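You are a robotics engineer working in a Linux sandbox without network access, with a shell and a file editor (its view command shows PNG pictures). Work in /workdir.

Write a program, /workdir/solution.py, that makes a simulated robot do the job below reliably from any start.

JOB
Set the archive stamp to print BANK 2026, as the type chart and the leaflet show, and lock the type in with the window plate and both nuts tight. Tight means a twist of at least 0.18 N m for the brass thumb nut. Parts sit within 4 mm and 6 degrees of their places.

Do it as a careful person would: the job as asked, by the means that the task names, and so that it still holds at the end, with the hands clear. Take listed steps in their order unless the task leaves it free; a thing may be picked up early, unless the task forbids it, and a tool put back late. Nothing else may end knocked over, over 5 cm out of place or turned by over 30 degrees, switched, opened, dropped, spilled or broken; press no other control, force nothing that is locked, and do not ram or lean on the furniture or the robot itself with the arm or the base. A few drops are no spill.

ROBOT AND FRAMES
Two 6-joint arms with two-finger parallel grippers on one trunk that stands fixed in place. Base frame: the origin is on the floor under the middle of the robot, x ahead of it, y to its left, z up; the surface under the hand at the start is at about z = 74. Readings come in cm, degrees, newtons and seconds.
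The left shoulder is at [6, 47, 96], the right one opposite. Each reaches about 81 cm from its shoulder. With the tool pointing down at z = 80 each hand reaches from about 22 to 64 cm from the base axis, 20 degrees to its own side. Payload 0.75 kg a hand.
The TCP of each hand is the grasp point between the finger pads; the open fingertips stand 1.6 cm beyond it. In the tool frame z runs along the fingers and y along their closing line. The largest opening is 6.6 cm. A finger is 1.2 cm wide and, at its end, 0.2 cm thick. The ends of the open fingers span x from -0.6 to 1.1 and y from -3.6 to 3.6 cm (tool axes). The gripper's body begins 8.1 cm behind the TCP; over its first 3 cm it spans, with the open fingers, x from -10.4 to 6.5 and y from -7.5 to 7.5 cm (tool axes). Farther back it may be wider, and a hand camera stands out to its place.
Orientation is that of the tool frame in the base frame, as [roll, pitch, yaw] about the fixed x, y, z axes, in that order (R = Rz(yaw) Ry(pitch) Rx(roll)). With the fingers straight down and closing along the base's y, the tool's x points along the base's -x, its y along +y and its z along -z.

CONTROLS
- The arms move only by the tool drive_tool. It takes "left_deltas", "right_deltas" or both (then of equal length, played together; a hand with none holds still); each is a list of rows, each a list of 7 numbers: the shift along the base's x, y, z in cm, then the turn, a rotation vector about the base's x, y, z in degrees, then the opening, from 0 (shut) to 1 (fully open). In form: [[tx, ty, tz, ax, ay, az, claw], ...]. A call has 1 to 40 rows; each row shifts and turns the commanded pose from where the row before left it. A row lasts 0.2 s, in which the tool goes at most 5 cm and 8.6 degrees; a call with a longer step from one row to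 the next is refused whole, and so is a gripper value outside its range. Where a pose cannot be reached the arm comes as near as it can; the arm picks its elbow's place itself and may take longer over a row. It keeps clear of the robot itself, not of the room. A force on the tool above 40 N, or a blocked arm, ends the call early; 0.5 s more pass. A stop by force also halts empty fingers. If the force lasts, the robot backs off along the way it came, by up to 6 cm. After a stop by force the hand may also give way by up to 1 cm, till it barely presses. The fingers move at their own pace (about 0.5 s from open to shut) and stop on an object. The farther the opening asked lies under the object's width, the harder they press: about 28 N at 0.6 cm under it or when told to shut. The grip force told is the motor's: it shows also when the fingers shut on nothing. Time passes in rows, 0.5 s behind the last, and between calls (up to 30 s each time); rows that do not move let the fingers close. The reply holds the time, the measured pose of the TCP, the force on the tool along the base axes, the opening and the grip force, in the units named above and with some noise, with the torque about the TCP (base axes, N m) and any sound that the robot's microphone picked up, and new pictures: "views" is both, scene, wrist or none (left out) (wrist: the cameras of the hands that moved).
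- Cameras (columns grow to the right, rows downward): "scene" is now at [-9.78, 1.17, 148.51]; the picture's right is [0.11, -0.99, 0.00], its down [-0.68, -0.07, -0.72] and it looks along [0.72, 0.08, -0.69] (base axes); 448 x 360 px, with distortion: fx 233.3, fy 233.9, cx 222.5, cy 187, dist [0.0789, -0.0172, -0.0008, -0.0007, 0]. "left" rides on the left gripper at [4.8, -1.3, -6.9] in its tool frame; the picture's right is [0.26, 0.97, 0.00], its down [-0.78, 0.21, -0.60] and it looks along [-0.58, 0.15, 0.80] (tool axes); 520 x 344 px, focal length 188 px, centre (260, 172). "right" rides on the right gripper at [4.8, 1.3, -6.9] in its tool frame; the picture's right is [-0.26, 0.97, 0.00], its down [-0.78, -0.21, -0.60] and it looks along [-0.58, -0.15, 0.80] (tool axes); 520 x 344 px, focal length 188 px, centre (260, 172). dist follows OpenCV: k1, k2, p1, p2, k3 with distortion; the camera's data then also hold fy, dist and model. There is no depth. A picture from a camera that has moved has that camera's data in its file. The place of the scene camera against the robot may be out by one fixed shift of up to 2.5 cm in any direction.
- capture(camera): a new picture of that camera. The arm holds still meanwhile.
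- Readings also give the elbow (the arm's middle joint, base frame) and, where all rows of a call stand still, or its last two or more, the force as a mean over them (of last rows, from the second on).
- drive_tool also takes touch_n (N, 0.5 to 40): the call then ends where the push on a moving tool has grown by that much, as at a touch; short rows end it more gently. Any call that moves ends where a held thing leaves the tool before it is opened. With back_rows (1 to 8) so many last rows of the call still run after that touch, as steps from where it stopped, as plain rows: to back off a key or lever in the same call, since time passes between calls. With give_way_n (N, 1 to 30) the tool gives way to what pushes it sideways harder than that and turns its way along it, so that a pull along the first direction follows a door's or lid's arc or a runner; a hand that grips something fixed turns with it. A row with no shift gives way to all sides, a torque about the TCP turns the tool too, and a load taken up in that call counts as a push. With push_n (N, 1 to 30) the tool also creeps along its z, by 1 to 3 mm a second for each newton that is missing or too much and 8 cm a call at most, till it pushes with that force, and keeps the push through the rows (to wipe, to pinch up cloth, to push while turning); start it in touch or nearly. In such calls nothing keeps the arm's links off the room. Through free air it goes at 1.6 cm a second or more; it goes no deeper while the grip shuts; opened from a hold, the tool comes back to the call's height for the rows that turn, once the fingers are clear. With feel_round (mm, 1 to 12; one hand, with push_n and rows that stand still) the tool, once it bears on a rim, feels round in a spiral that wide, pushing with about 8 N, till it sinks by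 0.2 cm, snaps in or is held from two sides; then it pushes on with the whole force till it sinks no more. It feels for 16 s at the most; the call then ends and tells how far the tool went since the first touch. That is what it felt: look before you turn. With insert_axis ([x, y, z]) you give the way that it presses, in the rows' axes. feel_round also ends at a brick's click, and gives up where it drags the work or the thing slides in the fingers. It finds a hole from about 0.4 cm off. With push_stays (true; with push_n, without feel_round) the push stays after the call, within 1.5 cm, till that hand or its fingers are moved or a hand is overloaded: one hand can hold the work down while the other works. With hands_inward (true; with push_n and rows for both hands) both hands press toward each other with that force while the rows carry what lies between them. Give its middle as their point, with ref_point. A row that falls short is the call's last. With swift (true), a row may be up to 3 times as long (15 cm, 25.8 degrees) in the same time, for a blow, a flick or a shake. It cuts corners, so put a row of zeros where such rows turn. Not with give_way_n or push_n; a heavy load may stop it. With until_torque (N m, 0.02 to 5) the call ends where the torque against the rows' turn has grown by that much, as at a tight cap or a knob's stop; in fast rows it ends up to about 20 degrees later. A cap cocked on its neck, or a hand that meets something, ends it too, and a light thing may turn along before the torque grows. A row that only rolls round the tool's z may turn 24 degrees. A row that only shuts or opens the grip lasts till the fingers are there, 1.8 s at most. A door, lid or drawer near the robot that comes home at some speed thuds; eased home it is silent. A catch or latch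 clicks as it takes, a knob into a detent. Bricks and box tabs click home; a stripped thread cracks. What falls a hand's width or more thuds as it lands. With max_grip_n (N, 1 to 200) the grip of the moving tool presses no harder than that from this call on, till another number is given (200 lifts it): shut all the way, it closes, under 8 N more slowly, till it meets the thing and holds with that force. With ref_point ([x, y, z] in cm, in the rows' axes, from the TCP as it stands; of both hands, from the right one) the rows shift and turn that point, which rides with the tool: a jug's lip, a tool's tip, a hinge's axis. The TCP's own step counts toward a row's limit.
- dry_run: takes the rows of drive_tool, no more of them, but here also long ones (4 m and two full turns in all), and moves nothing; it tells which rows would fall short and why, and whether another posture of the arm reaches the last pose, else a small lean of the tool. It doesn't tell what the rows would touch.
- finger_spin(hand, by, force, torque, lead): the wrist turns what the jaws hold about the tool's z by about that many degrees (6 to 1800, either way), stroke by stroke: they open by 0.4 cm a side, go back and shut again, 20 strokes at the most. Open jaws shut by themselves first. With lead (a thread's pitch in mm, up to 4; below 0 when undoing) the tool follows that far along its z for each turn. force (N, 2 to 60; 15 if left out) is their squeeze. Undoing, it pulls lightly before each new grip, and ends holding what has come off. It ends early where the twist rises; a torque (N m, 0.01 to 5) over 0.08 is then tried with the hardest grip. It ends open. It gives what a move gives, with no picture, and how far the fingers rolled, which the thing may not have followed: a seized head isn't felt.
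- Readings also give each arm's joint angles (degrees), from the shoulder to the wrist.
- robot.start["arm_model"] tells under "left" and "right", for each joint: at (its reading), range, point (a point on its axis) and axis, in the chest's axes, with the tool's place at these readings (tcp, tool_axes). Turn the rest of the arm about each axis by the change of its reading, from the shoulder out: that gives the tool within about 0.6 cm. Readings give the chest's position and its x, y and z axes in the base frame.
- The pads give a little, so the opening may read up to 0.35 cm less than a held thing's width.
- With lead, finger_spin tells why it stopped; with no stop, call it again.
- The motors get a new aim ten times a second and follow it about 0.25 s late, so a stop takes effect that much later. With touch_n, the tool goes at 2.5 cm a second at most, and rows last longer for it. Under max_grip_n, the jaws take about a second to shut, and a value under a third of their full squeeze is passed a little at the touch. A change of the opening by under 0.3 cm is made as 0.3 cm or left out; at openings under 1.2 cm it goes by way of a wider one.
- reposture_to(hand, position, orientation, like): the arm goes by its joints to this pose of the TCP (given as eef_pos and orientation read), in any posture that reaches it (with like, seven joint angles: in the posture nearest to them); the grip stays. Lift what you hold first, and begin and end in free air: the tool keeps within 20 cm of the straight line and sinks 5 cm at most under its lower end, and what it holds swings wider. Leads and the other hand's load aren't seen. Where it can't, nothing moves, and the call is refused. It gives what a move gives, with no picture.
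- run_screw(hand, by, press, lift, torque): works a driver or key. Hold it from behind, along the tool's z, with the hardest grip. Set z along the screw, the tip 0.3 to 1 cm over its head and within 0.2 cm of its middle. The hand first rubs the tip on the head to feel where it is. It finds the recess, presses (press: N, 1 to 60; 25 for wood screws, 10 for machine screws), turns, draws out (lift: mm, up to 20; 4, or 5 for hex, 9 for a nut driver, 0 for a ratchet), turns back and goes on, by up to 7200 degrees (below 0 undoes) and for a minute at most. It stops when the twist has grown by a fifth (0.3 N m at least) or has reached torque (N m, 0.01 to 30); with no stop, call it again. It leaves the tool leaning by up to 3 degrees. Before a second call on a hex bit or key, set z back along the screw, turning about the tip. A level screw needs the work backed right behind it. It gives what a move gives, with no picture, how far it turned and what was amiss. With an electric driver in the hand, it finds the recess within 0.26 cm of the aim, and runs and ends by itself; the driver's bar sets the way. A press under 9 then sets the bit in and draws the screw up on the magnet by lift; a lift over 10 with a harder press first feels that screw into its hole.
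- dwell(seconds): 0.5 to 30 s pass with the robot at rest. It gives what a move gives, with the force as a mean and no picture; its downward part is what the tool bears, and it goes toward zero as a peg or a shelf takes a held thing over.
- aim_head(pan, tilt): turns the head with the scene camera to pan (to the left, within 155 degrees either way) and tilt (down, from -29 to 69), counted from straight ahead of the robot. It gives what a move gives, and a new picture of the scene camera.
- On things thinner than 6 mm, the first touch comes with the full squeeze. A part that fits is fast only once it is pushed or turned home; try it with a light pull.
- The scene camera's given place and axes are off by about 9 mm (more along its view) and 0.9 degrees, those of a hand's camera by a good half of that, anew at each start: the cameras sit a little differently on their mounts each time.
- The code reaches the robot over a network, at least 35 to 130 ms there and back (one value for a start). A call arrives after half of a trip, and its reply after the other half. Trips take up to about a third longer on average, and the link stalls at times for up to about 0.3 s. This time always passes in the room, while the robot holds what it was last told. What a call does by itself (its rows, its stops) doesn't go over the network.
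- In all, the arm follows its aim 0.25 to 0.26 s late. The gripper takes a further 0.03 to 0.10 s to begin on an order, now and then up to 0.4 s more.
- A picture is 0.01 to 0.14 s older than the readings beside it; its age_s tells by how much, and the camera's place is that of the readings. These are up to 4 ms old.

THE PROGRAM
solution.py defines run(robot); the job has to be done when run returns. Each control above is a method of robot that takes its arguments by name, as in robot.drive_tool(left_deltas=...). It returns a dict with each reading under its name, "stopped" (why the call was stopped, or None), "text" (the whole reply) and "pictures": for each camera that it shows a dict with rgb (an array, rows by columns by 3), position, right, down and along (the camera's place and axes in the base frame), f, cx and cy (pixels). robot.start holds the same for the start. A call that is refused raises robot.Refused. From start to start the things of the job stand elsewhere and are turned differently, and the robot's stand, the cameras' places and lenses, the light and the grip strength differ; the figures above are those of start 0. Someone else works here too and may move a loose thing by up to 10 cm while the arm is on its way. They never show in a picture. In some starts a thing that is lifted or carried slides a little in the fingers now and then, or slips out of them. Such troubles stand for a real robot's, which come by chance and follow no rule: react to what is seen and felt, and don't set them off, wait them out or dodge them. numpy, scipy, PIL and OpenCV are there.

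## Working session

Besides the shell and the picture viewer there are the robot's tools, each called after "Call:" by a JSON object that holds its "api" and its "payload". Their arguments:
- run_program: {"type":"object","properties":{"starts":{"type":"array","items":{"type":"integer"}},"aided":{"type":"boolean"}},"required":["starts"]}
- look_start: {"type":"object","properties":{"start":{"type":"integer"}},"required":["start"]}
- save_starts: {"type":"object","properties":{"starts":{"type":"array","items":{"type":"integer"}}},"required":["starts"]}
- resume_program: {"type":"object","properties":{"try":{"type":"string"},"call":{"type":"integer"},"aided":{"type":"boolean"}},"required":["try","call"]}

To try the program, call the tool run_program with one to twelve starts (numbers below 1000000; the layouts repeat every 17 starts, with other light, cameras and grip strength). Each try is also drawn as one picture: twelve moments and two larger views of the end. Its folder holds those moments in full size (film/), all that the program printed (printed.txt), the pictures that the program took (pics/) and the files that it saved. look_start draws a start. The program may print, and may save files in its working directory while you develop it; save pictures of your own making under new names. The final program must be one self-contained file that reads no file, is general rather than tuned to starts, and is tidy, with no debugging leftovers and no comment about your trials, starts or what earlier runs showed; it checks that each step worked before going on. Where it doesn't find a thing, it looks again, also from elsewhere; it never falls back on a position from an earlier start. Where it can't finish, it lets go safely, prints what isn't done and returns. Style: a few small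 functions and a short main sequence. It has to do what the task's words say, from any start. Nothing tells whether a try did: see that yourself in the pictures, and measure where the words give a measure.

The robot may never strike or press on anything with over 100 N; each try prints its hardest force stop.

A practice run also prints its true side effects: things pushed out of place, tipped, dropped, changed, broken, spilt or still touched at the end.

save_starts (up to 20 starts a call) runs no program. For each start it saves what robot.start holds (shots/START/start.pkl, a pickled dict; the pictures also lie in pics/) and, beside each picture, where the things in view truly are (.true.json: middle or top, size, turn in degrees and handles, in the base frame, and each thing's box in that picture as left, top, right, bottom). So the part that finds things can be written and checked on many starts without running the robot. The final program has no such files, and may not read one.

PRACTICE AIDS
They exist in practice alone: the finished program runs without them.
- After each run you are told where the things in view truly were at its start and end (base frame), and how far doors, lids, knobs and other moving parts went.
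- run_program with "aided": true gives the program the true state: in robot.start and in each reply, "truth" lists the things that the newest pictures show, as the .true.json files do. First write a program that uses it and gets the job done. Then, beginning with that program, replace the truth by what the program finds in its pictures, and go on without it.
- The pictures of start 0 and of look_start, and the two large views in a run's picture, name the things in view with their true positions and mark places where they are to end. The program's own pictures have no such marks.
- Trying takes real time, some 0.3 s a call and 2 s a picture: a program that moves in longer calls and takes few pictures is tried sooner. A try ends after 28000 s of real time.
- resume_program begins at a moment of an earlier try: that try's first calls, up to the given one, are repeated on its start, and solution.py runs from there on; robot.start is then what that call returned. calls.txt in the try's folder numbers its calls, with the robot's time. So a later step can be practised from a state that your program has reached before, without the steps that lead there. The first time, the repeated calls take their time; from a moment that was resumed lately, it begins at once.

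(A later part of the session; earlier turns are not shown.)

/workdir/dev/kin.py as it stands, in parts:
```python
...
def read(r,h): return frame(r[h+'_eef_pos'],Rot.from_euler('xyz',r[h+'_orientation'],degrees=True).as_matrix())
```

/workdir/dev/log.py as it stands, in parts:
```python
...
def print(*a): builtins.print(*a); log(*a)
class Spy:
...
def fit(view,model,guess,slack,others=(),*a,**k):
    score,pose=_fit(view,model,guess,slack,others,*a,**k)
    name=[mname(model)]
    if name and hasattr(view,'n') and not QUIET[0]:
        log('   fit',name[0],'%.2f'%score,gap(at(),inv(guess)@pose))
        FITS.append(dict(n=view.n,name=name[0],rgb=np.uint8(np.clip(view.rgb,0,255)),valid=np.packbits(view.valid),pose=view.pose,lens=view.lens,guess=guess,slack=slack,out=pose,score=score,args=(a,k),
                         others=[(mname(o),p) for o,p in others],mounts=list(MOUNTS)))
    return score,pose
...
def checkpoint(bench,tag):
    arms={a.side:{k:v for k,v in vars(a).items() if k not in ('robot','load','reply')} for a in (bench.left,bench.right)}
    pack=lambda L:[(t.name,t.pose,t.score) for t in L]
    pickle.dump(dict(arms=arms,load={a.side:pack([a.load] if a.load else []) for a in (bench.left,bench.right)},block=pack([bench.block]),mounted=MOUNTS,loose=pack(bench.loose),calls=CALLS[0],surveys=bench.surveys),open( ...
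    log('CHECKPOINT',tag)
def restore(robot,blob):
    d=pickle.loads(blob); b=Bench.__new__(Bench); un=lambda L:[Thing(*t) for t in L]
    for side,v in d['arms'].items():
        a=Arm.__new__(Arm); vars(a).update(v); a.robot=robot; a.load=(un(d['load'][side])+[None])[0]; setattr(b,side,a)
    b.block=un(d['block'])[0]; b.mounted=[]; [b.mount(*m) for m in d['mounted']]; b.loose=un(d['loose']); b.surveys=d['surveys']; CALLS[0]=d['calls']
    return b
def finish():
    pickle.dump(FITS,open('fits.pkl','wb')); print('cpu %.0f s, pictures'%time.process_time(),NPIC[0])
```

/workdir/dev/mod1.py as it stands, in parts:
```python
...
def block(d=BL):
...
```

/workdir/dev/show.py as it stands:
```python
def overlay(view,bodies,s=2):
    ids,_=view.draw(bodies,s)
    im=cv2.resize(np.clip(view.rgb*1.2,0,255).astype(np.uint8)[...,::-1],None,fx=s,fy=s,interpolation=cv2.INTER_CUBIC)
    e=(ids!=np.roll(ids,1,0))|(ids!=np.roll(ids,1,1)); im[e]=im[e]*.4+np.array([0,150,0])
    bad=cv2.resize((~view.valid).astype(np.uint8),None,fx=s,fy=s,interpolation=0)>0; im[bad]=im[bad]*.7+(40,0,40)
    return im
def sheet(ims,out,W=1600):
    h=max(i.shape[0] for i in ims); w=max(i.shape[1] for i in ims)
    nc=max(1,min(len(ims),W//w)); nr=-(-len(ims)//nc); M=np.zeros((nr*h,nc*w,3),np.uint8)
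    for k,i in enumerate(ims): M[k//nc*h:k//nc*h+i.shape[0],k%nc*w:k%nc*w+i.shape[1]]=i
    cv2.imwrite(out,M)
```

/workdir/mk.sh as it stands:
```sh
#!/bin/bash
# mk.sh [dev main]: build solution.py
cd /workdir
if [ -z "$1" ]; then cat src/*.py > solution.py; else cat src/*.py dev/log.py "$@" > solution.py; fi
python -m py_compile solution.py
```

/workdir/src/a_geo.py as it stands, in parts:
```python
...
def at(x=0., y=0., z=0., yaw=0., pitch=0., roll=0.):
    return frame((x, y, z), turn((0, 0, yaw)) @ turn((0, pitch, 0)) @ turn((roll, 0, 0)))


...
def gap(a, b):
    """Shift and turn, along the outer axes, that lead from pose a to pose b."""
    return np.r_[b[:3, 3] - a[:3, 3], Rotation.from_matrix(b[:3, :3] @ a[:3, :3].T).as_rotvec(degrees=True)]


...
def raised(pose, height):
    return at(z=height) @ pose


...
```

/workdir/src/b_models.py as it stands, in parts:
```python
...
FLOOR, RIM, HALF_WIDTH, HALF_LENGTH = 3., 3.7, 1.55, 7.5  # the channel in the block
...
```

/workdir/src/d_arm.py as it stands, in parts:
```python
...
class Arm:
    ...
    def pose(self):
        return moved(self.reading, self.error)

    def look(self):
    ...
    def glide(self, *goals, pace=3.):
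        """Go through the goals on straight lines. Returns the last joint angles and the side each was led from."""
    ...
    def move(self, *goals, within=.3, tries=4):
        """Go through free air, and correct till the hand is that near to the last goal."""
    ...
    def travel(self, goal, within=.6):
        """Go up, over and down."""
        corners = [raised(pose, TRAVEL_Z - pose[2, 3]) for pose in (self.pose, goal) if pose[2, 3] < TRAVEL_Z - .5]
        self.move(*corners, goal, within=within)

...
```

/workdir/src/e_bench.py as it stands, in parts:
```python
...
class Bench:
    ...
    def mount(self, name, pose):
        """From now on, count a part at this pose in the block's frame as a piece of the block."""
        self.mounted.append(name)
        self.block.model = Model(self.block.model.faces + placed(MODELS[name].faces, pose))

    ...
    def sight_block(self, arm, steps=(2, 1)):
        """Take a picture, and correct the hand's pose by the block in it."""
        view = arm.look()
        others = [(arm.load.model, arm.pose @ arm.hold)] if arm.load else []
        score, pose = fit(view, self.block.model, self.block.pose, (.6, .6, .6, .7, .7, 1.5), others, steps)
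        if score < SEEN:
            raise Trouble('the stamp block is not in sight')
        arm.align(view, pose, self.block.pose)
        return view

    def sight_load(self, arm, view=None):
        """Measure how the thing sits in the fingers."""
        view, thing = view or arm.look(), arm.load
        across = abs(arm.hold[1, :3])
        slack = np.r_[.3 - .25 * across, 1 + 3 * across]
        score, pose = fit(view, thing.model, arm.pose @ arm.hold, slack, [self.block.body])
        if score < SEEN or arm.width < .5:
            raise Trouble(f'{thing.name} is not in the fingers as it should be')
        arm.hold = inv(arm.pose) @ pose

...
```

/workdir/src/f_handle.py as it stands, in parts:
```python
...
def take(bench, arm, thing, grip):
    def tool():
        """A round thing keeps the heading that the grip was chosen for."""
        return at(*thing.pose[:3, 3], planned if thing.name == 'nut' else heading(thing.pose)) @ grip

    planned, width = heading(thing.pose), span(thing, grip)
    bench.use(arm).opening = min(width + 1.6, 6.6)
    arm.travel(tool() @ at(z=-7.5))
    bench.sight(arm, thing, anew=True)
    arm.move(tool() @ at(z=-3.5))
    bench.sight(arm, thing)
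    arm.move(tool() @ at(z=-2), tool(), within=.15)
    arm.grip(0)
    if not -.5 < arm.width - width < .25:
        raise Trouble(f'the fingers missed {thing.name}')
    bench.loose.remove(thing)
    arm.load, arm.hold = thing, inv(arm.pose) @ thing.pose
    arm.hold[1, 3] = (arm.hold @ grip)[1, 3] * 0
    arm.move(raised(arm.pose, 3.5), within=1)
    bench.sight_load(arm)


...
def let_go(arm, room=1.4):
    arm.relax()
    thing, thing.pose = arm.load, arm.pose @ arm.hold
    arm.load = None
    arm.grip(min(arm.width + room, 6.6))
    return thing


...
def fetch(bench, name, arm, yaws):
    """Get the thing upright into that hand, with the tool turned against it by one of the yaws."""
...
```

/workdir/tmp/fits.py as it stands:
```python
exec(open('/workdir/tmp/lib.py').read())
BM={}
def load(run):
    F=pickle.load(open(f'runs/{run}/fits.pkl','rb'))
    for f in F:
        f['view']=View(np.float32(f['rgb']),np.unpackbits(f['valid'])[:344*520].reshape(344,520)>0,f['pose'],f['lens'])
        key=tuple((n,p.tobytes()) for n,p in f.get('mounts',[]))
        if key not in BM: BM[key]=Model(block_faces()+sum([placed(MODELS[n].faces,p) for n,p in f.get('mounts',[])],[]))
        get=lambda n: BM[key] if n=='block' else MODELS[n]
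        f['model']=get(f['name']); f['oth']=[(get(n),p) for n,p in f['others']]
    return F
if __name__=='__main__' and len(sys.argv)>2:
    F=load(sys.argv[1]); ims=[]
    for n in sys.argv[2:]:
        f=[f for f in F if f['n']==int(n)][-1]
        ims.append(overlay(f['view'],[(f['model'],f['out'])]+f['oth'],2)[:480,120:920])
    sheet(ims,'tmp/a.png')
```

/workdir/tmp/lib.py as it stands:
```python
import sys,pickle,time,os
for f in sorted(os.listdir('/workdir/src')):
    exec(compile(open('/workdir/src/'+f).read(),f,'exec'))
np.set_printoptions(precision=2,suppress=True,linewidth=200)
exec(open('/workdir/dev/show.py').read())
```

```bash
cd /workdir && python -c "
import cv2,glob,numpy as np
fs=sorted(glob.glob('runs/003_start0/pics/*.png'))
ims=[]
for f in fs:
    im=cv2.resize(cv2.imread(f),(260,172)); cv2.putText(im,f.split('/')[-1],(5,15),0,.5,(0,255,255),1); ims.append(im)
while len(ims)%5: ims.append(ims[0]*0)
cv2.imwrite('tmp/a.png',np.vstack([np.hstack(ims[i:i+5]) for i in range(0,len(ims),5)]))
"; python -c "
import json
for t in json.load(open('/workdir/shots/1/pics/000_scene.true.json'))[:30] if isinstance(json.load(open('/workdir/shots/1/pics/000_scene.true.json')),list) else [json.load(open('/workdir/shots/1/pics/000_scene.true.json'))]: print(str(t)[:3000])
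"
```

```text
{'time_s': 0.0, 'things': [{'name': 'letter b type', 'centre': [47.7, 35.8, 75.3], 'size': [1.8, 3.0, 2.6], 'yaw': -91.0, 'tilt': 0, 'foot_top_z': [74.0, 76.6], 'box': [153, 209, 160, 218]}, {'name': 'letter a type', 'centre': [33.2, -3.8, 75.3], 'size': [1.9, 3.0, 2.6], 'yaw': -100.0, 'tilt': 0, 'foot_top_z': [74.0, 76.6], 'box': [239, 240, 245, 250]}, {'name': 'letter n type', 'centre': [48.7, 46.7, 75.3], 'size': [1.9, 3.0, 2.6], 'yaw': -67.0, 'tilt': 0, 'foot_top_z': [74.0, 76.6], 'box': [131, 207, 137, 215]}, {'name': 'letter k type', 'centre': [56.9, -23.4, 75.3], 'size': [1.8, 3.0, 2.6], 'yaw': -55.0, 'tilt': 0, 'foot_top_z': [74.0, 76.6], 'box': [277, 200, 284, 208]}, {'name': 'type spacer', 'centre': [44.8, 31.9, 75.0], 'size': [1.0, 3.0, 2.0], 'yaw': -102.0, 'tilt': 0, 'foot_top_z': [74.0, 76.0], 'box': [161, 216, 166, 223]}, {'name': 'figure two type', 'centre': [55.4, -3.1, 75.3], 'size': [1.6, 3.0, 2.6], 'yaw': -77.0, 'tilt': 0, 'foot_top_z': [74.0, 76.6], 'box': [237, 201, 242, 208]}, {'name': 'figure nought type', 'centre': [37.2, 25.3, 75.3], 'size': [1.6, 3.0, 2.6], 'yaw': -75.0, 'tilt': 0, 'foot_top_z': [74.0, 76.6], 'box': [171, 229, 176, 238]}, {'name': 'figure two type', 'centre': [42.4, 47.1, 75.3], 'size': [1.6, 3.0, 2.6], 'yaw': -81.0, 'tilt': 0, 'foot_top_z': [74.0, 76.6], 'box': [124, 219, 131, 227]}, {'name': 'figure six type', 'centre': [41.2, -12.6, 75.3], 'size': [1.6, 3.0, 2.6], 'yaw': -79.0, 'tilt': 0, 'foot_top_z': [74.0, 76.6], 'box': [258, 225, 264, 233]}, {'name': 'window plate', 'centre': [56.0, 35.7, 75.5], 'size': [25.6, 4.6, 0.4], 'yaw': -89.0, 'tilt': 0, 'foot_top_z': [75.3, 75.7], 'box': [135, 197, 188, 205]}, {'name': 'brass thumb nut', 'centre': [60.6, 1.9, 74.5], 'size': [2.6, 2.6, 1.1], 'yaw': 121.0, 'tilt': 0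, 'foot_top_z': [74.0, 75.1]}, {'name': 'brass thumb nut', 'centre': [57.7, -12.1, 74.5], 'size': [2.6, 2.6, 1.1], 'yaw': 94.0, 'tilt': 0, 'foot_top_z': [74.0, 75.1], 'box': [254, 200, 259, 205]}, {'name': 'figure five type', 'centre': [43.0, 36.5, 75.3], 'size': [1.6, 3.0, 2.6], 'yaw': -86.0, 'tilt': 0, 'foot_top_z': [74.0, 76.6], 'box': [149, 218, 155, 226]}, {'name': 'plate rest', 'centre': [56.0, 35.7, 74.6], 'size': [22.0, 6.0, 1.3], 'yaw': -89.0, 'tilt': 0, 'foot_top_z': [74.0, 75.3], 'box': [138, 197, 184, 207]}, {'name': 'stamp block', 'centre': [45.0, 10.0, 76.6], 'size': [26.2, 5.0, 5.1], 'yaw': -90.0, 'tilt': 0, 'foot_top_z': [74.0, 79.1], 'box': [181, 212, 240, 227]}, {'name': 'letter x type', 'centre': [49.0, -16.5, 75.3], 'size': [1.9, 3.0, 2.6], 'yaw': -97.0, 'tilt': 0, 'foot_top_z': [74.0, 76.6], 'box': [266, 212, 271, 220]}]}
```

View /workdir/tmp/a.png

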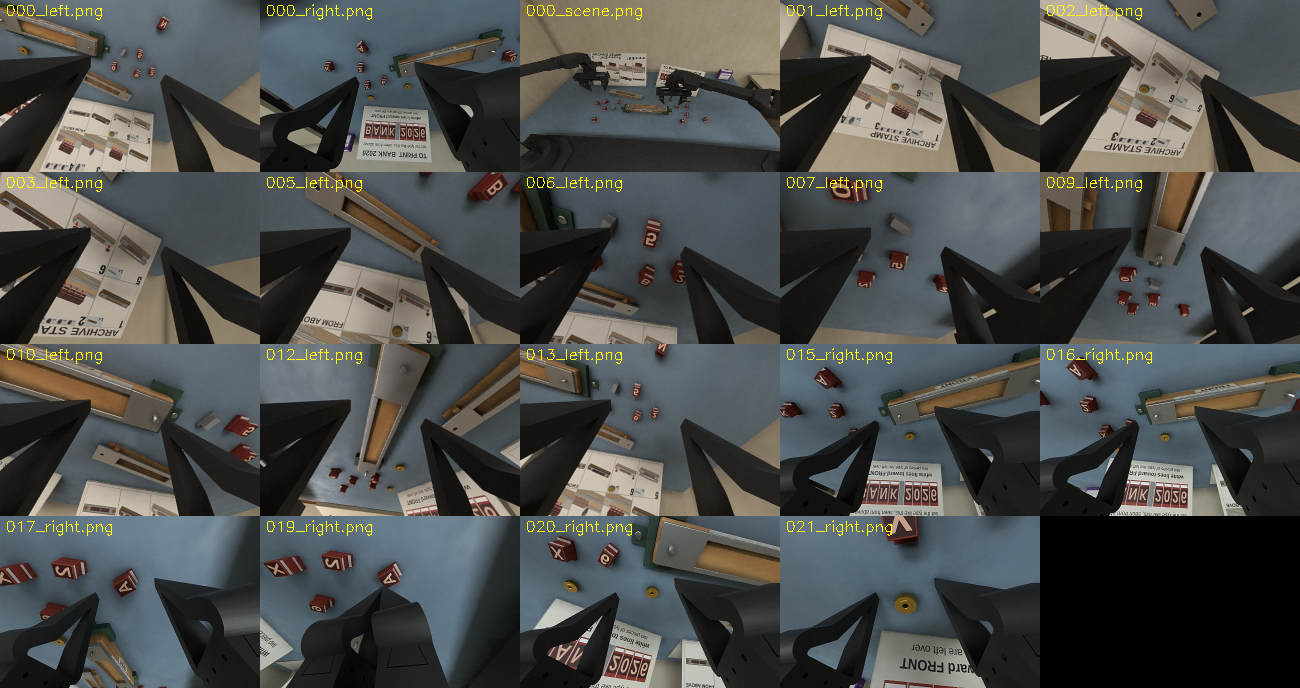

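```bash
cd /workdir && python -c "
import cv2,glob,numpy as np
a=cv2.imread('runs/003_start0/pics/001_left.png')[30:330,60:460]; b=cv2.imread('runs/003_start0/pics/002_left.png')[20:320,0:400];c=cv2.imread('runs/003_start0/pics/003_left.png')[20:320,0:400];d=cv2.imread('runs/003_start0/pics/000_left.png')[150:344,50:310]
f=lambda im: cv2.resize(im[::-1,::-1],(800,600),interpolation=cv2.INTER_CUBIC)
cv2.imwrite('tmp/a.png',np.vstack([np.hstack([f(a),f(b)]),np.hstack([f(c),f(d)])]))
"
```

```text
(no output)
```

View /workdir/tmp/a.png

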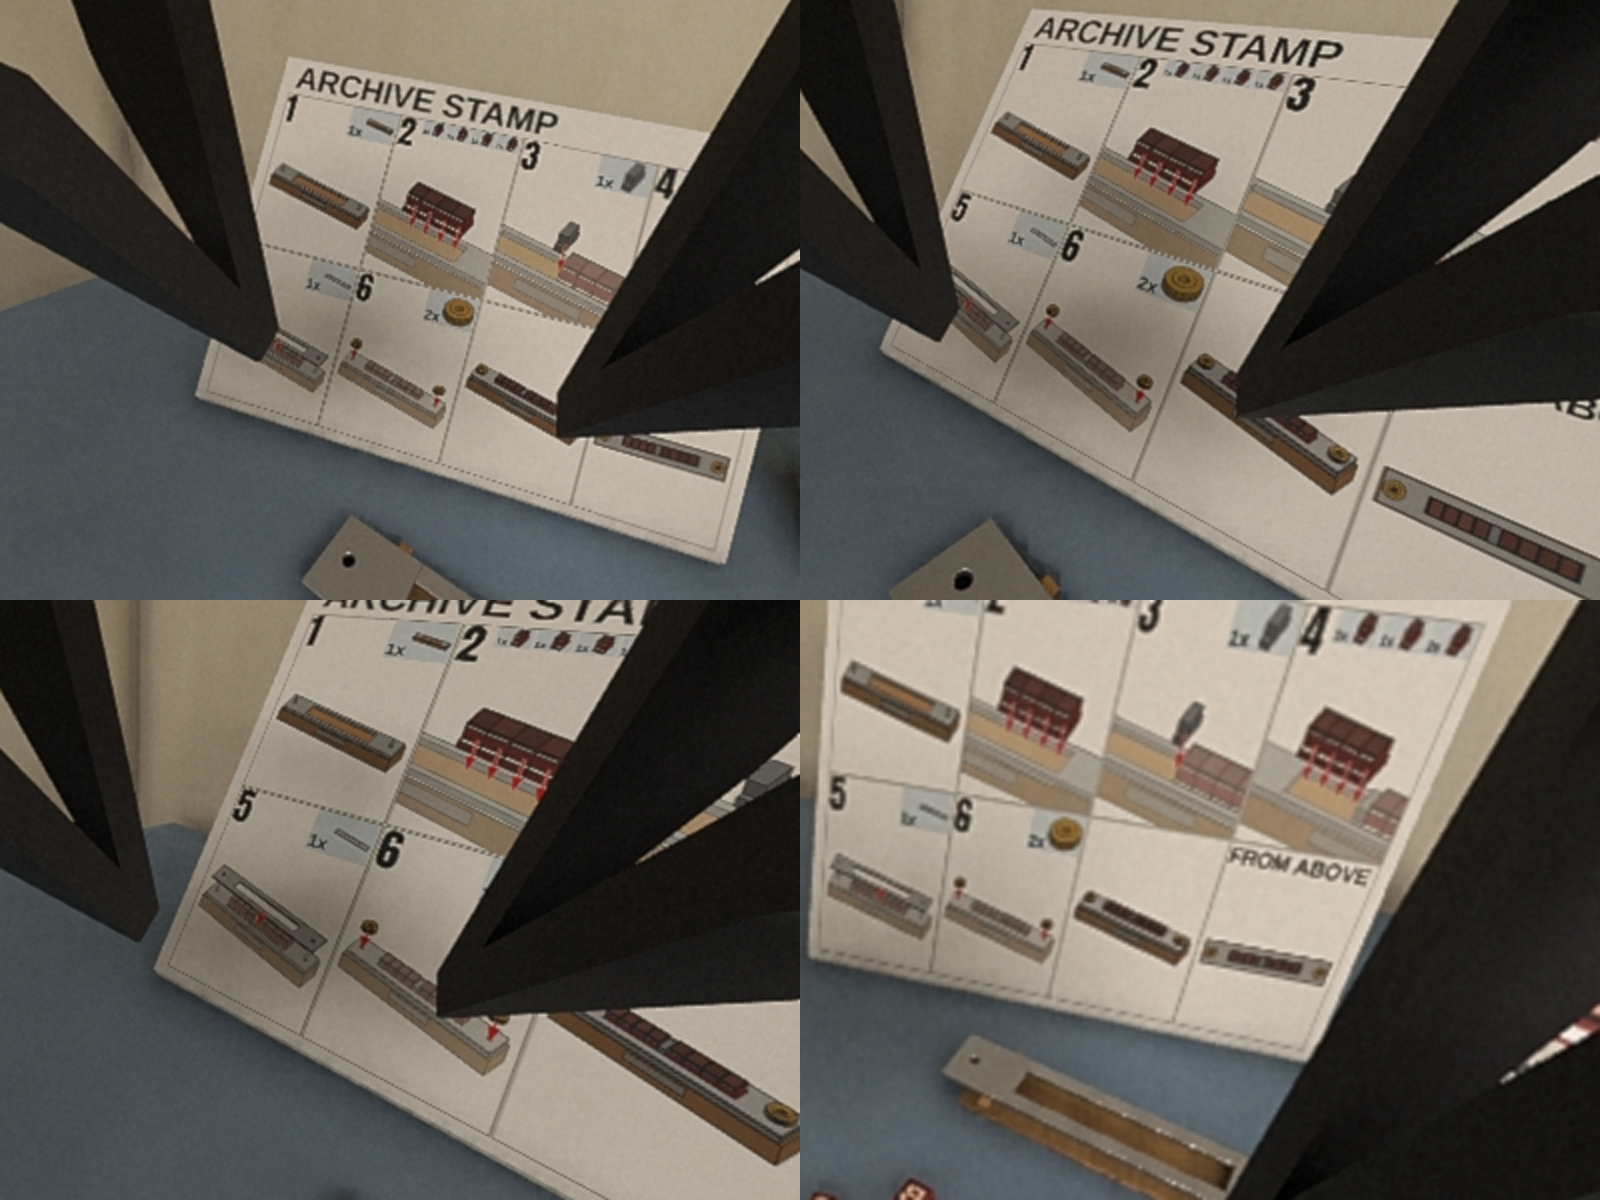

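```bash
cd /workdir && cat > tmp/reach.py <<'EOF'
import json,glob,numpy as np
for s in range(17):
    T={}
    for c in ('scene','left','right'):
        d=json.load(open(f'shots/{s}/pics/000_{c}.true.json'))
        for t in d['things']: T[(t['name'],tuple(t['centre']))]=t
    out=[]
    for (n,c),t in T.items():
        dl=np.hypot(c[0]-6,c[1]-47); dr=np.hypot(c[0]-6,c[1]+47)
        if n=='window plate': out.insert(0,f"plate {c[0]},{c[1]} yaw {t['yaw']+90:.0f} L{dl:.1f}")
        elif n=='stamp block': out.append(f"blk {c[0]},{c[1]},{t['yaw']+90:.0f}")
        elif min(dl,dr)>59 and 'rest' not in n and n not in('letter x type','figure five type') and ('type' in n or 'nut' in n): out.append(f"{n.split()[1] if 'type' in n else 'nut'}({c[0]:.0f},{c[1]:.0f},{t['yaw']+90:.0f}) L{dl:.0f} R{dr:.0f}")
    print(s,' | '.join(out))
EOF
python tmp/reach.py
```

```text
0 plate 60.1,26.6 yaw -14 L57.8 | nut(54,-2,156) L69 R66 | blk 45.0,10.0,0
1 plate 56.0,35.7 yaw 1 L51.3 | two(55,-3,13) L70 R66 | nut(61,2,211) L71 R73 | nut(58,-12,184) L79 R62 | blk 45.0,10.0,0
2 plate 57.8,29.5 yaw 4 L54.7 | nut(64,-6,211) L79 R70 | nut(57,-8,211) L75 R65 | blk 45.0,10.0,0
3 plate 59.9,25.0 yaw 6 L58.2 | k(61,-10,-39) L79 R66 | nut(56,-5,170) L72 R65 | nut(62,-22,145) L89 R62 | blk 45.0,10.0,0
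4 plate 60.1,33.8 yaw -1 L55.7 | two(56,-4,-21) L72 R66 | six(54,-10,-11) L75 R61 | nut(62,-5,155) L76 R69 | nut(58,-18,207) L83 R60 | blk 45.0,10.0,0
5 plate 60.3,38.4 yaw 0 L55.0 | a(54,-12,-16) L76 R60 | six(52,-2,-3) L67 R64 | nut(60,-12,158) L80 R64 | nut(66,-19,181) L89 R67 | blk 45.0,10.0,0
6 plate 58.9,36.3 yaw 5 L54.0 | a(56,1,-2) L68 R69 | nut(62,-4,161) L76 R71 | nut(56,-14,157) L79 R60 | blk 45.0,10.0,0
7 plate 60.7,27.0 yaw -6 L58.2 | nut(58,-2,204) L71 R69 | blk 45.0,10.0,0
8 plate 57.2,34.7 yaw 8 L52.7 | nought(60,18,39) L62 R85 | six(55,-4,-30) L71 R65 | nut(56,-13,165) L78 R61 | blk 45.0,10.0,0
9 plate 60.6,26.2 yaw 2 L58.4 | nut(59,-4,175) L74 R68 | nut(67,-10,146) L84 R71 | blk 45.0,10.0,0
10 plate 56.0,25.1 yaw -4 L54.6 | nut(53,0,199) L66 R66 | blk 45.0,10.0,0
11 plate 56.7,33.7 yaw -6 L52.4 | nut(54,-4,200) L70 R64 | nut(68,-12,216) L86 R71 | blk 45.0,10.0,0
12 plate 61.0,25.3 yaw 17 L59.1 | k(60,-18,22) L85 R61 | six(56,-10,-11) L76 R62 | nut(62,-6,208) L77 R69 | blk 45.0,10.0,0
13 plate 57.6,39.4 yaw -11 L52.2 | six(52,-5,-31) L69 R62 | nut(56,-10,178) L76 R62 | blk 45.0,10.0,0
14 plate 59.4,35.7 yaw -7 L54.6 | k(58,-14,1) L80 R62 | six(53,-11,-22) L75 R60 | nut(58,-5,148) L73 R67 | nut(59,-18,157) L84 R60 | blk 45.0,10.0,0
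15 plate 61.8,27.8 yaw -10 L59.0 | six(54,-5,29) L70 R64 | nut(54,0,211) L67 R67 | nut(58,-19,174) L84 R59 | blk 45.0,10.0,0
16 plate 57.7,32.9 yaw 5 L53.6 | nut(60,-9,155) L78 R66 | nut(61,-16,203) L84 R63 | blk 45.0,10.0,0
```

```bash
cd /workdir && cat > res.sh <<'EOF'
#!/bin/bash
# res.sh RUN TAG main.py : build a solution that resumes from a checkpoint
cd /workdir
python - "$1" "$2" <<'PY'
import sys,base64,pickle
b=open(f'runs/{sys.argv[1]}/state_{sys.argv[2]}.pkl','rb').read()
open('dev/blob.py','w').write(f"import base64\nBLOB=base64.b64decode({base64.b64encode(b)!r})\n")
print('resume at call',pickle.loads(b)['calls'])
PY
./mk.sh dev/blob.py $3
EOF
chmod +x res.sh
cat >> src/g_job.py <<'EOF'


def set_plate(bench):
    """Hook the back edge of the window behind the row, draw it against the row, level the plate and press it down."""
    arm, seat = bench.left, bench.block.pose @ at(z=RIM)
    top = FLOOR + 2.6 - RIM

    def plate(x, y, z, tilt):
        return seat @ at(x + 1.14, y - .1, z, pitch=tilt) @ at(-1.14) @ inv(arm.hold)

    fetch(bench, 'plate', arm, [-90, 90])
    arm.travel(plate(.3, 0, top + 2.5, 8))
    bench.sight_load(arm, bench.sight_block(arm, (8, 4, 2, 1)))
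    arm.move(plate(.3, 0, top + .5, 8), within=.15)
    bench.sight_load(arm, bench.sight_block(arm))
    for way in ((.3, 0, top + .3, 8), (.3, 0, top - .5, 8), (-.3, 0, top - .5, 8), (-.3, 0, top - .5, 0), (0, 0, top - .8, 0), (0, 0, -.4, 0)):
        arm.glide(plate(*way), pace=.5)
        bench.sight_load(arm, bench.sight_block(arm))
        print(way, gap(seat, arm.pose @ arm.hold))
    thing = let_go(arm)
    arm.move(raised(arm.pose, 4), within=1)
    view = bench.sight_block(arm)
    score, thing.pose = fit(view, thing.model, seat, (.2, .3, .2, 2, 2, 2), [bench.block.body])
    print('SET plate %.2f' % score, gap(seat, thing.pose))
    bench.mount('plate', at(z=RIM))
EOF
cat > dev/r2.py <<'EOF'
def run(robot):
    robot=Spy(robot)
    try:
        bench=restore(robot,BLOB)
        set_plate(bench); checkpoint(bench,'p')
    except Exception: print(traceback.format_exc())
    finish()
EOF
./res.sh 009_start1 9 dev/r2.py
```

```text
resume at call 313
```

Call:
{"api": "resume_program", "payload": {"try": "009_start1", "call": 313}}

```text
start 1: the program ran to its end; ended at 492 s after 30 calls; force stops 0; side effects: none; picture: runs/010_start1/film.png
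truly, at the start (base frame, cm): letter b type middle [47.7, 35.8, 75.3], turned -91.0 degrees; letter a type middle [33.2, -3.8, 75.3], turned -100.0 degrees; letter n type middle [48.7, 46.7, 75.3], turned -67.0 degrees; letter k type middle [56.9, -23.4, 75.3], turned -55.0 degrees; type spacer middle [44.8, 31.9, 75.0], turned -102.0 degrees; figure two type middle [55.4, -3.1, 75.3], turned -77.0 degrees; figure nought type middle [37.2, 25.3, 75.3], turned -75.0 degrees; figure two type middle [42.4, 47.1, 75.3], turned -81.0 degrees; figure six type middle [41.2, -12.6, 75.3], turned -79.0 degrees; window plate middle [56.0, 35.7, 75.5], turned -89.0 degrees; brass thumb nut middle [60.6, 1.9, 74.5], turned 121.0 degrees; brass thumb nut middle [57.7, -12.1, 74.5], turned 94.0 degrees; figure five type middle [43.0, 36.5, 75.3], turned -86.0 degrees; plate rest middle [56.0, 35.7, 74.6], turned -89.0 degrees; stamp block middle [45.0, 10.0, 76.6], turned -90.0 degrees; letter x type middle [49.0, -16.5, 75.3], turned -97.0 degrees
truly, at the end (base frame, cm): letter b type middle [44.9, 3.3, 78.3], turned -90.0 degrees; letter a type middle [44.9, 5.2, 78.3], turned -90.0 degrees; letter n type middle [44.9, 7.0, 78.3], turned -90.0 degrees; letter k type middle [44.9, 8.9, 78.3], turned -90.0 degrees; type spacer middle [44.9, 10.3, 78.0], turned -90.0 degrees; figure two type middle [45.0, 14.8, 78.3], turned -91.0 degrees; figure nought type middle [45.0, 13.2, 78.3], turned -91.0 degrees; figure two type middle [44.9, 11.6, 78.3], turned -91.0 degrees; figure six type middle [45.0, 16.3, 78.3], turned -91.0 degrees; window plate middle [45.0, 9.5, 79.3], turned -91.0 degrees; brass thumb nut middle [60.6, 1.9, 74.5], turned 121.0 degrees; brass thumb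 nut middle [57.7, -12.1, 74.5], turned 94.0 degrees; stamp block middle [44.9, 9.9, 76.6], turned -90.0 degrees; letter x type middle [49.0, -16.5, 75.3], turned -97.0 degrees; figure five type middle [43.0, 36.5, 75.3], turned -86.0 degrees; plate rest middle [56.0, 35.7, 74.6], turned -89.0 degrees
(0.3, 0, 2.1999999999999993, 8) [0.43 -0.37 2.43 0.65 7.76 0.07]
(0.3, 0, 1.3999999999999995, 8) [0.34 -0.36 1.84 1.22 8.30 -0.11]
(-0.3, 0, 1.3999999999999995, 8) [-0.05 -0.19 1.55 0.49 11.90 0.16]
(-0.3, 0, 1.3999999999999995, 0) [-0.04 -0.12 1.69 -0.16 -0.43 0.05]
(0, 0, 1.0999999999999994, 0) [-0.03 -0.10 1.46 0.25 -5.99 0.15]
(0, 0, -0.4, 0) [0.08 -0.25 1.56 -0.09 -7.11 -0.11]
SET plate 0.66 [0.14 0.16 0.91 -2.16 -5.11 0.14]
cpu 9 s, pictures 12
```

```bash
cd /workdir && cat runs/010_start1/dev.txt
```

```text
[314]   l to [56.00 35.67 84.10] off [0.08 -0.02 -0.07 0.73 0.52 0.19] w 6.18 F [3.4, -1.1, 5.0]
[315]    fit plate 0.74 [0.36 0.32 0.05 -0.73 -1.40 -0.98]
[315]    error l [0.66 0.21 -0.46 0.87 0.82 -0.11]
[316]   l to [56.36 35.98 80.10] off [-0.04 -0.06 0.10 0.06 0.13 0.26] w 6.18 F [3.0, -1.7, 3.5]
[317]    fit plate 0.82 [0.08 0.08 -0.19 0.20 0.74 -0.04]
[317]    error l [0.60 0.23 -0.27 0.66 0.08 -0.11]
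[318]   l to [56.44 36.06 76.60] off [-0.05 0.11 -0.18 -0.25 -0.20 -0.40] w 6.18 F [2.8, -1.0, 4.6]
[319]   l to [56.44 36.06 76.60] off [0.03 0.12 -0.15 0.06 0.09 0.10] w 6.18 F [-14.8, 3.4, 3.9]
[320]    grip 0 4.51
[321]   l to [56.56 36.17 80.00] off [-0.07 -0.06 -0.17 -0.09 0.30 0.10] w 4.51 F [0.1, -0.4, -7.9]
[322]    fit plate 0.49 [-0.00 -0.02 -0.23 0.00 1.79 -0.16]
[323]   l to [45.54 9.99 83.68] off [0.01 0.05 -0.07 -0.13 -0.50 0.74] w 4.51 F [2.9, -1.9, 3.4]
[324]    fit block 0.92 [0.17 -0.11 0.02 -0.07 1.75 0.01]
[324]    error l [0.14 0.34 -0.28 0.66 -1.67 -0.11]
[324]    fit plate 0.80 [0.04 0.08 0.28 -0.27 -0.74 -0.00]
[325]   l to [45.47 9.91 81.40] off [-0.04 -0.08 -0.33 0.08 0.01 -0.01] w 4.51 F [-18.0, 14.1, 0.1]
[326]   l to [45.47 9.91 81.40] off [-0.04 0.02 -0.11 0.20 0.51 0.00] w 4.51 F [11.3, -10.9, -5.2]
[327]    fit block 0.84 [0.08 -0.01 0.02 -0.14 -0.55 0.02]
[327]    error l [0.13 0.34 -0.31 0.83 -1.12 -0.13]
[327]    fit plate 0.82 [-0.01 -0.05 0.04 -0.04 -1.99 -0.07]
[328]   l to [45.52 9.95 81.16] off [0.20 -0.00 0.08 -0.04 -0.43 0.02] w 4.51 F [-4.3, 3.8, 1.2]
[329]    fit block 0.83 [0.03 -0.04 -0.02 -0.19 -0.39 -0.00]
[329]    error l [0.15 0.35 -0.29 1.03 -0.73 -0.13]
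[329]    fit plate 0.85 [0.00 -0.10 -0.01 0.21 -0.14 0.03]
[329] (0.3, 0, 2.1999999999999993, 8) [0.43 -0.37 2.43 0.65 7.76 0.07]
[330]   l to [45.52 10.05 80.37] off [0.12 -0.02 0.37 -0.34 -0.47 0.11] w 4.51 F [19.1, -15.5, -1.8]
[331]    fit block 0.83 [0.03 0.12 0.05 0.34 -0.14 -0.04]
[331]    error l [0.13 0.27 -0.34 0.70 -0.58 -0.09]
[331]    fit plate 0.85 [0.00 -0.03 -0.03 1.60 0.68 -0.15]
[331] (0.3, 0, 1.3999999999999995, 8) [0.34 -0.36 1.84 1.22 8.30 -0.11]
[332]   l to [44.91 10.14 80.39] off [0.26 0.13 0.11 -0.01 -0.16 -0.02] w 4.51 F [18.8, -16.1, -5.5]
[333]    fit block 0.87 [-0.10 -0.01 0.05 0.20 0.15 -0.21]
[333]    error l [0.21 0.29 -0.38 0.49 -0.72 0.12]
[333]    fit plate 0.84 [-0.00 -0.11 -0.06 0.22 4.23 -0.02]
[333] (-0.3, 0, 1.3999999999999995, 8) [-0.05 -0.19 1.55 0.49 11.90 0.16]
[334]   l to [44.66 10.26 80.29] off [0.21 0.11 0.28 -0.20 -0.17 -0.18] w 4.51 F [16.3, -12.4, -5.1]
[335]    fit block 0.88 [0.12 -0.01 -0.02 -0.11 -2.59 -0.23]
[335]    error l [0.39 0.28 -0.35 0.70 1.87 0.34]
[335]    fit plate 0.78 [0.02 -0.00 -0.01 -0.07 -2.85 0.02]
[335] (-0.3, 0, 1.3999999999999995, 0) [-0.04 -0.12 1.69 -0.16 -0.43 0.05]
[336]   l to [45.00 10.25 80.00] off [0.08 0.12 0.28 -0.28 -0.33 -0.23] w 4.51 F [-11.4, 10.5, 2.9]
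[337]    fit block 0.87 [0.08 -0.02 0.01 -0.16 -0.36 -0.36]
[337]    error l [0.35 0.28 -0.36 0.86 2.22 0.70]
[337]    fit plate 0.82 [-0.00 0.04 0.09 0.47 -6.01 0.00]
[337] (0, 0, 1.0999999999999994, 0) [-0.03 -0.10 1.46 0.25 -5.99 0.15]
[338]   l to [45.12 10.22 78.41] off [0.28 -0.16 1.71 -1.10 -0.75 -0.04] w 4.51 F [-16.6, 15.5, 15.3]
[339]    fit block 0.83 [-0.08 -0.01 -0.02 0.49 2.99 0.03]
[339]    error l [0.11 0.35 -0.32 0.25 -0.74 0.67]
[339]    fit plate 0.82 [0.02 0.10 0.19 1.67 -3.25 -0.12]
[339] (0, 0, -0.4, 0) [0.08 -0.25 1.56 -0.09 -7.11 -0.11]
[341]    grip 5.91 5.92
[342]   l to [45.15 10.09 84.18] off [0.07 0.05 0.19 -0.11 -0.39 -0.18] w 5.92 F [0.6, 0.7, -7.8]
[343]    fit block 0.86 [-0.49 -0.01 0.04 -0.19 4.03 0.19]
[343]    error l [-0.13 0.33 -0.35 0.28 -4.78 0.49]
[343]    fit plate 0.66 [0.14 0.16 0.91 -1.98 -5.18 0.14]
[343] SET plate 0.66 [0.14 0.16 0.91 -2.16 -5.11 0.14]
[343] CHECKPOINT p
[343] cpu 9 s, pictures 12
```

```bash
cd /workdir && python - <<'EOF'
exec(open('tmp/fits.py').read().split('if __name__')[0])
F=load('010_start1'); ns=sorted({f['n'] for f in F}); print(ns)
ims=[]
for n in [ns[1],ns[2],ns[4],ns[6],ns[9],ns[-1]]:
    f=[f for f in F if f['n']==n][-1]
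    ims.append(overlay(f['view'],[(f['model'],f['out'])]+f['oth'],2)[:480,120:920])
sheet(ims,'tmp/a.png')
EOF
```

```text
[315, 317, 322, 324, 327, 329, 331, 333, 335, 337, 339, 343]
```

View /workdir/tmp/a.png

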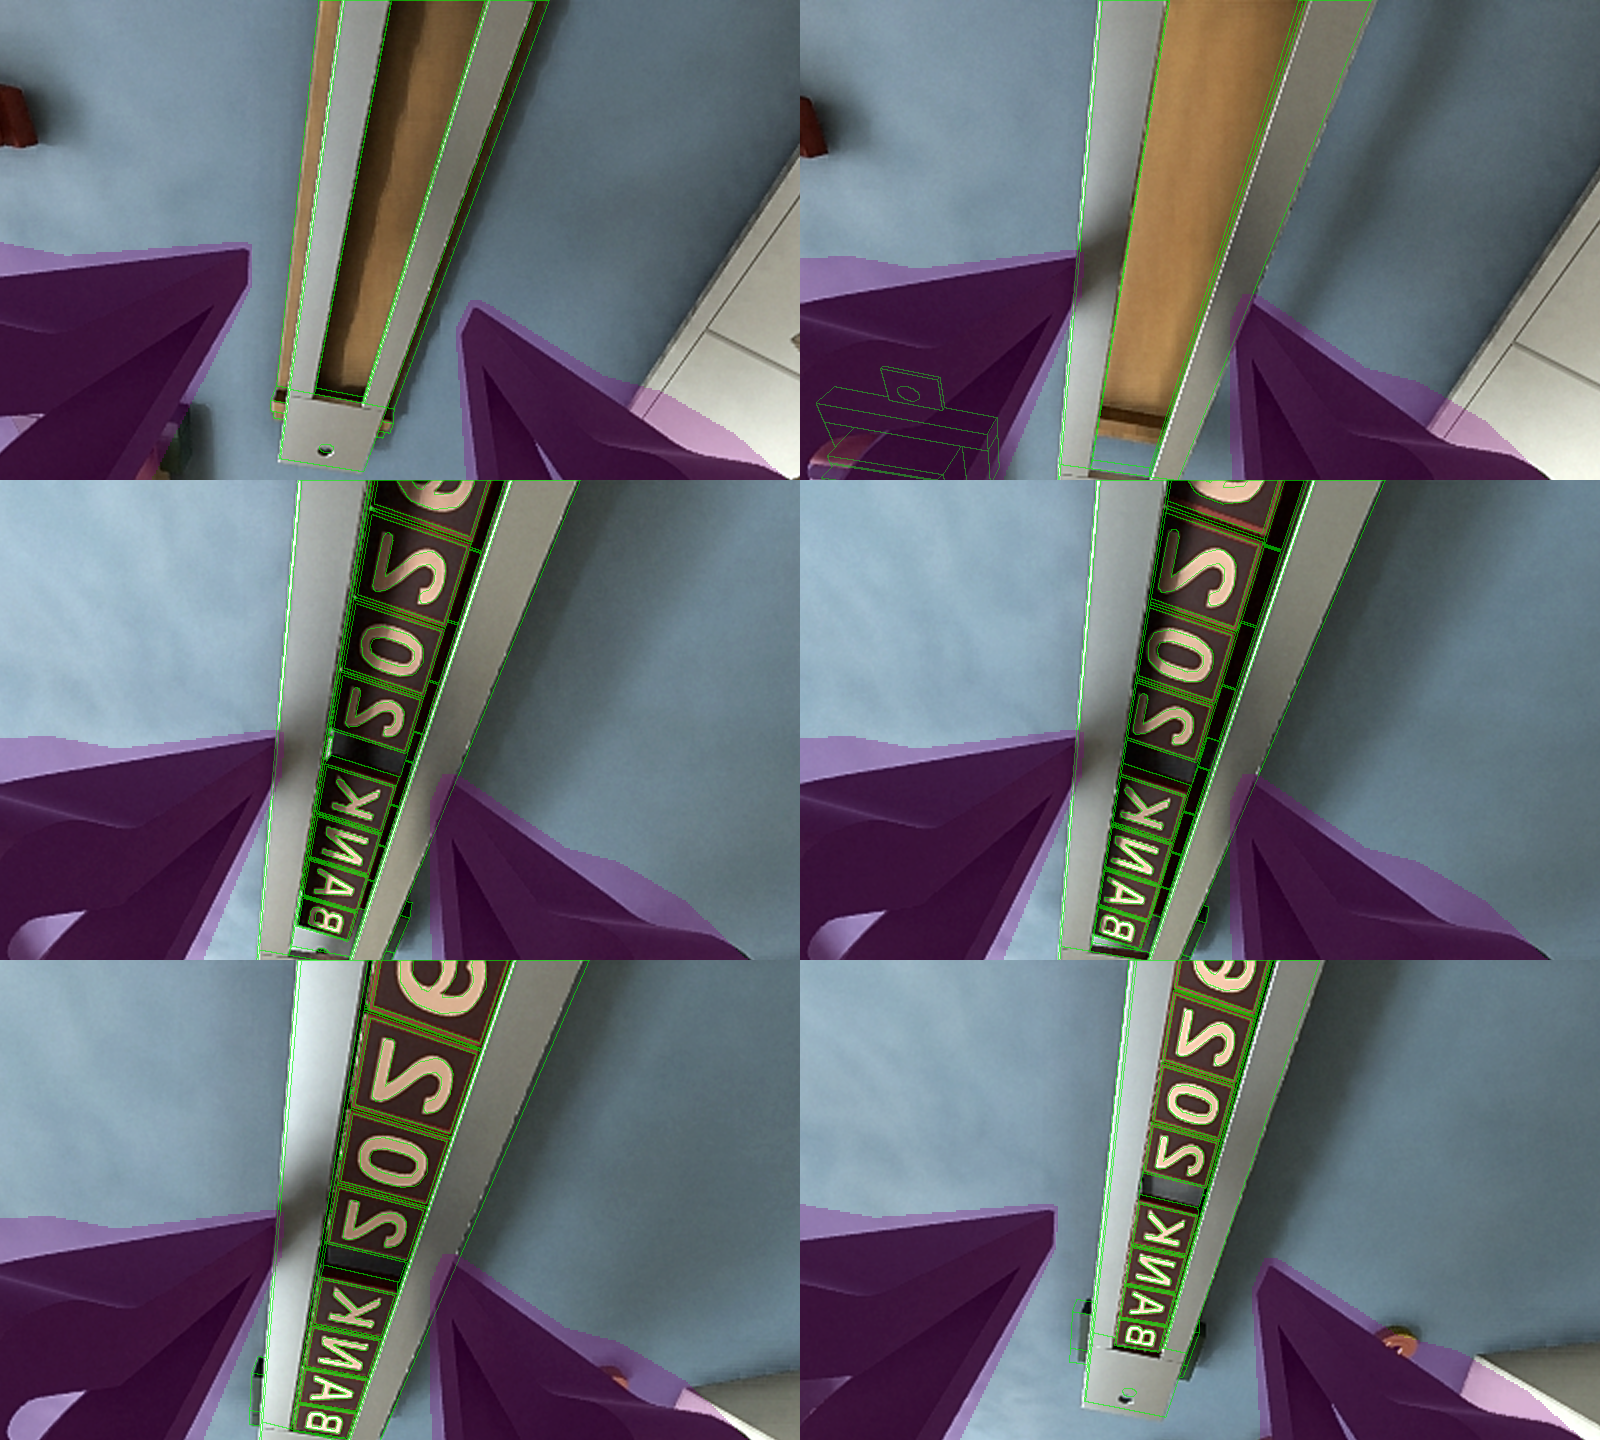

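```bash
cd /workdir && python - <<'EOF'
s=open('src/g_job.py').read()
s=s[:s.index('def set_plate')]+'''def set_plate(bench):
    """Hook a corner of the window over the end of the row, draw it against the row, level the plate and press it down."""
    arm, seat = bench.left, bench.block.pose @ at(z=RIM)
    top = FLOOR + 2.55 - RIM

    def plate(x, y, z, pitch=0, roll=0):
        return seat @ at(x - 1.1, y + HALF_LENGTH, z, 0, pitch, roll) @ at(1.1, -HALF_LENGTH) @ inv(arm.hold)

    fetch(bench, 'plate', arm, [-90, 90])
    arm.travel(plate(.35, .3, top + 2.5, 9, -1.5))
    bench.sight_load(arm, bench.sight_block(arm, (8, 4, 2, 1)))
    arm.move(plate(.35, .3, top + .7, 9, -1.5), within=.2)
    bench.sight_load(arm, bench.sight_block(arm))
    for way in ((.35, .3, top + .4, 9, -1.5), (.35, .3, top - .4, 9, -1.5), (.35, -.55, top - .4, 9, -1.5), (.35, -.4, top - .4, 9), (-.3, -.3, top - .4, 9), (-.3, -.2, top - .6), (0, 0, top - .9), (0, 0, -.4)):
        arm.glide(plate(*way), pace=.5)
        v=arm.look()
        sc,p=fit(v,arm.load.model,arm.pose@arm.hold,(.1,.2,.2,2,2,1),[bench.block.body])
        print(np.array(way), gap(seat, arm.pose @ arm.hold),gap(seat,p))
    thing = let_go(arm)
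    arm.move(raised(arm.pose, 4), within=1)
    view = arm.look()
    score, thing.pose = fit(view, thing.model, seat, (.2, .3, .2, 2, 2, 2), [bench.block.body])
    print('SET plate %.2f' % score, gap(seat, thing.pose))
    bench.mount('plate', at(z=RIM))
'''
open('src/g_job.py','w').write(s)
s=open('src/f_handle.py').read()
s=s.replace('''    arm.hold[1, 3] = (arm.hold @ grip)[1, 3] * 0
    arm.move(raised(arm.pose, 3.5), within=1)
    bench.sight_load(arm)
''','''    arm.hold[1, 3] = 0
    arm.move(raised(arm.pose, 3.5), within=1)
''')
open('src/f_handle.py','w').write(s)
s=open('src/e_bench.py').read()
s=s.replace("(.6, .6, .6, .7, .7, 1.5), others","(.6, .6, .6, .3, .3, 1), others")
s=s.replace("slack = np.r_[.3 - .25 * across, 1 + 3 * across]","slack = np.r_[.3 - .25 * across, .3 + 3 * across]")
open('src/e_bench.py','w').write(s)
EOF
./res.sh 009_start1 9 dev/r2.py
```

```text
resume at call 313
```

Call:
{"api": "resume_program", "payload": {"try": "009_start1", "call": 313}}

```text
start 1: the program ran to its end; ended at 494 s after 31 calls; force stops 0; side effects: none; picture: runs/011_start1/film.png
truly, at the start (base frame, cm): letter b type middle [47.7, 35.8, 75.3], turned -91.0 degrees; letter a type middle [33.2, -3.8, 75.3], turned -100.0 degrees; letter n type middle [48.7, 46.7, 75.3], turned -67.0 degrees; letter k type middle [56.9, -23.4, 75.3], turned -55.0 degrees; type spacer middle [44.8, 31.9, 75.0], turned -102.0 degrees; figure two type middle [55.4, -3.1, 75.3], turned -77.0 degrees; figure nought type middle [37.2, 25.3, 75.3], turned -75.0 degrees; figure two type middle [42.4, 47.1, 75.3], turned -81.0 degrees; figure six type middle [41.2, -12.6, 75.3], turned -79.0 degrees; window plate middle [56.0, 35.7, 75.5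], turned -89.0 degrees; brass thumb nut middle [60.6, 1.9, 74.5], turned 121.0 degrees; brass thumb nut middle [57.7, -12.1, 74.5], turned 94.0 degrees; figure five type middle [43.0, 36.5, 75.3], turned -86.0 degrees; plate rest middle [56.0, 35.7, 74.6], turned -89.0 degrees; stamp block middle [45.0, 10.0, 76.6], turned -90.0 degrees; letter x type middle [49.0, -16.5, 75.3], turned -97.0 degrees
truly, at the end (base frame, cm): letter b type middle [44.9, 3.3, 78.3], turned -90.0 degrees; letter a type middle [44.9, 5.2, 78.3], turned -90.0 degrees; letter n type middle [44.9, 7.0, 78.3], turned -90.0 degrees; letter k type middle [44.9, 8.9, 78.3], turned -90.0 degrees; type spacer middle [44.9, 10.3, 78.0], turned -90.0 degrees; figure two type middle [45.0, 14.7, 78.3], turned -90.0 degrees; figure nought type middle [45.0, 13.1, 78.3], turned -90.0 degrees; figure two type middle [45.0, 11.6, 78.3], turned -90.0 degrees; figure six type middle [45.0, 16.3, 78.3], turned -90.0 degrees; window plate middle [45.0, 8.5, 79.6], turned -91.0 degrees; brass thumb nut middle [60.6, 1.9, 74.5], turned 121.0 degrees; brass thumb nut middle [57.7, -12.1, 74.5], turned 94.0 degrees; stamp block middle [44.9, 9.9, 76.6], turned -90.0 degrees; letter x type middle [49.0, -16.5, 75.3], turned -97.0 degrees; figure five type middle [43.0, 36.5, 75.3], turned -86.0 degrees; plate rest middle [56.0, 35.7, 74.6], turned -89.0 degrees
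[0.35 0.30 2.25 9.00 -1.50] [0.35 0.07 2.20 -1.03 8.91 0.07] [0.35 -0.00 2.18 -0.81 8.88 0.11]
[0.35 0.30 1.45 9.00 -1.50] [0.44 -0.01 1.92 -1.42 8.80 0.11] [0.45 0.03 1.87 1.40 9.19 -0.25]
[0.35 -0.55 1.45 9.00 -1.50] [0.54 -0.63 1.92 -1.51 8.64 0.17] [0.54 -0.61 1.88 1.19 9.48 -0.29]
[0.35 -0.40 1.45 9.00] [0.54 -0.74 1.89 -0.39 8.19 0.05] [0.54 -0.68 1.85 1.31 8.50 -0.43]
[-0.30 -0.30 1.45 9.00] [0.12 -0.67 1.93 -0.39 7.90 0.01] [0.13 -0.64 1.95 1.21 5.54 -0.58]
[-0.30 -0.20 1.25] [-0.13 -0.45 1.79 -0.57 -0.64 -0.07] [-0.09 -0.25 1.75 1.68 -2.17 -0.54]
[0.00 0.00 0.95] [-0.02 -0.45 1.76 -0.51 -0.66 -0.55] [-0.05 -0.59 1.66 1.23 -7.88 -1.03]
[0.00 0.00 -0.40] [0.05 -0.62 1.33 -1.23 -0.76 -0.25] [0.03 -0.60 1.59 1.62 -6.74 -1.07]
SET plate 0.66 [-0.10 0.38 0.70 -2.51 -0.68 -0.30]
cpu 10 s, pictures 13
```

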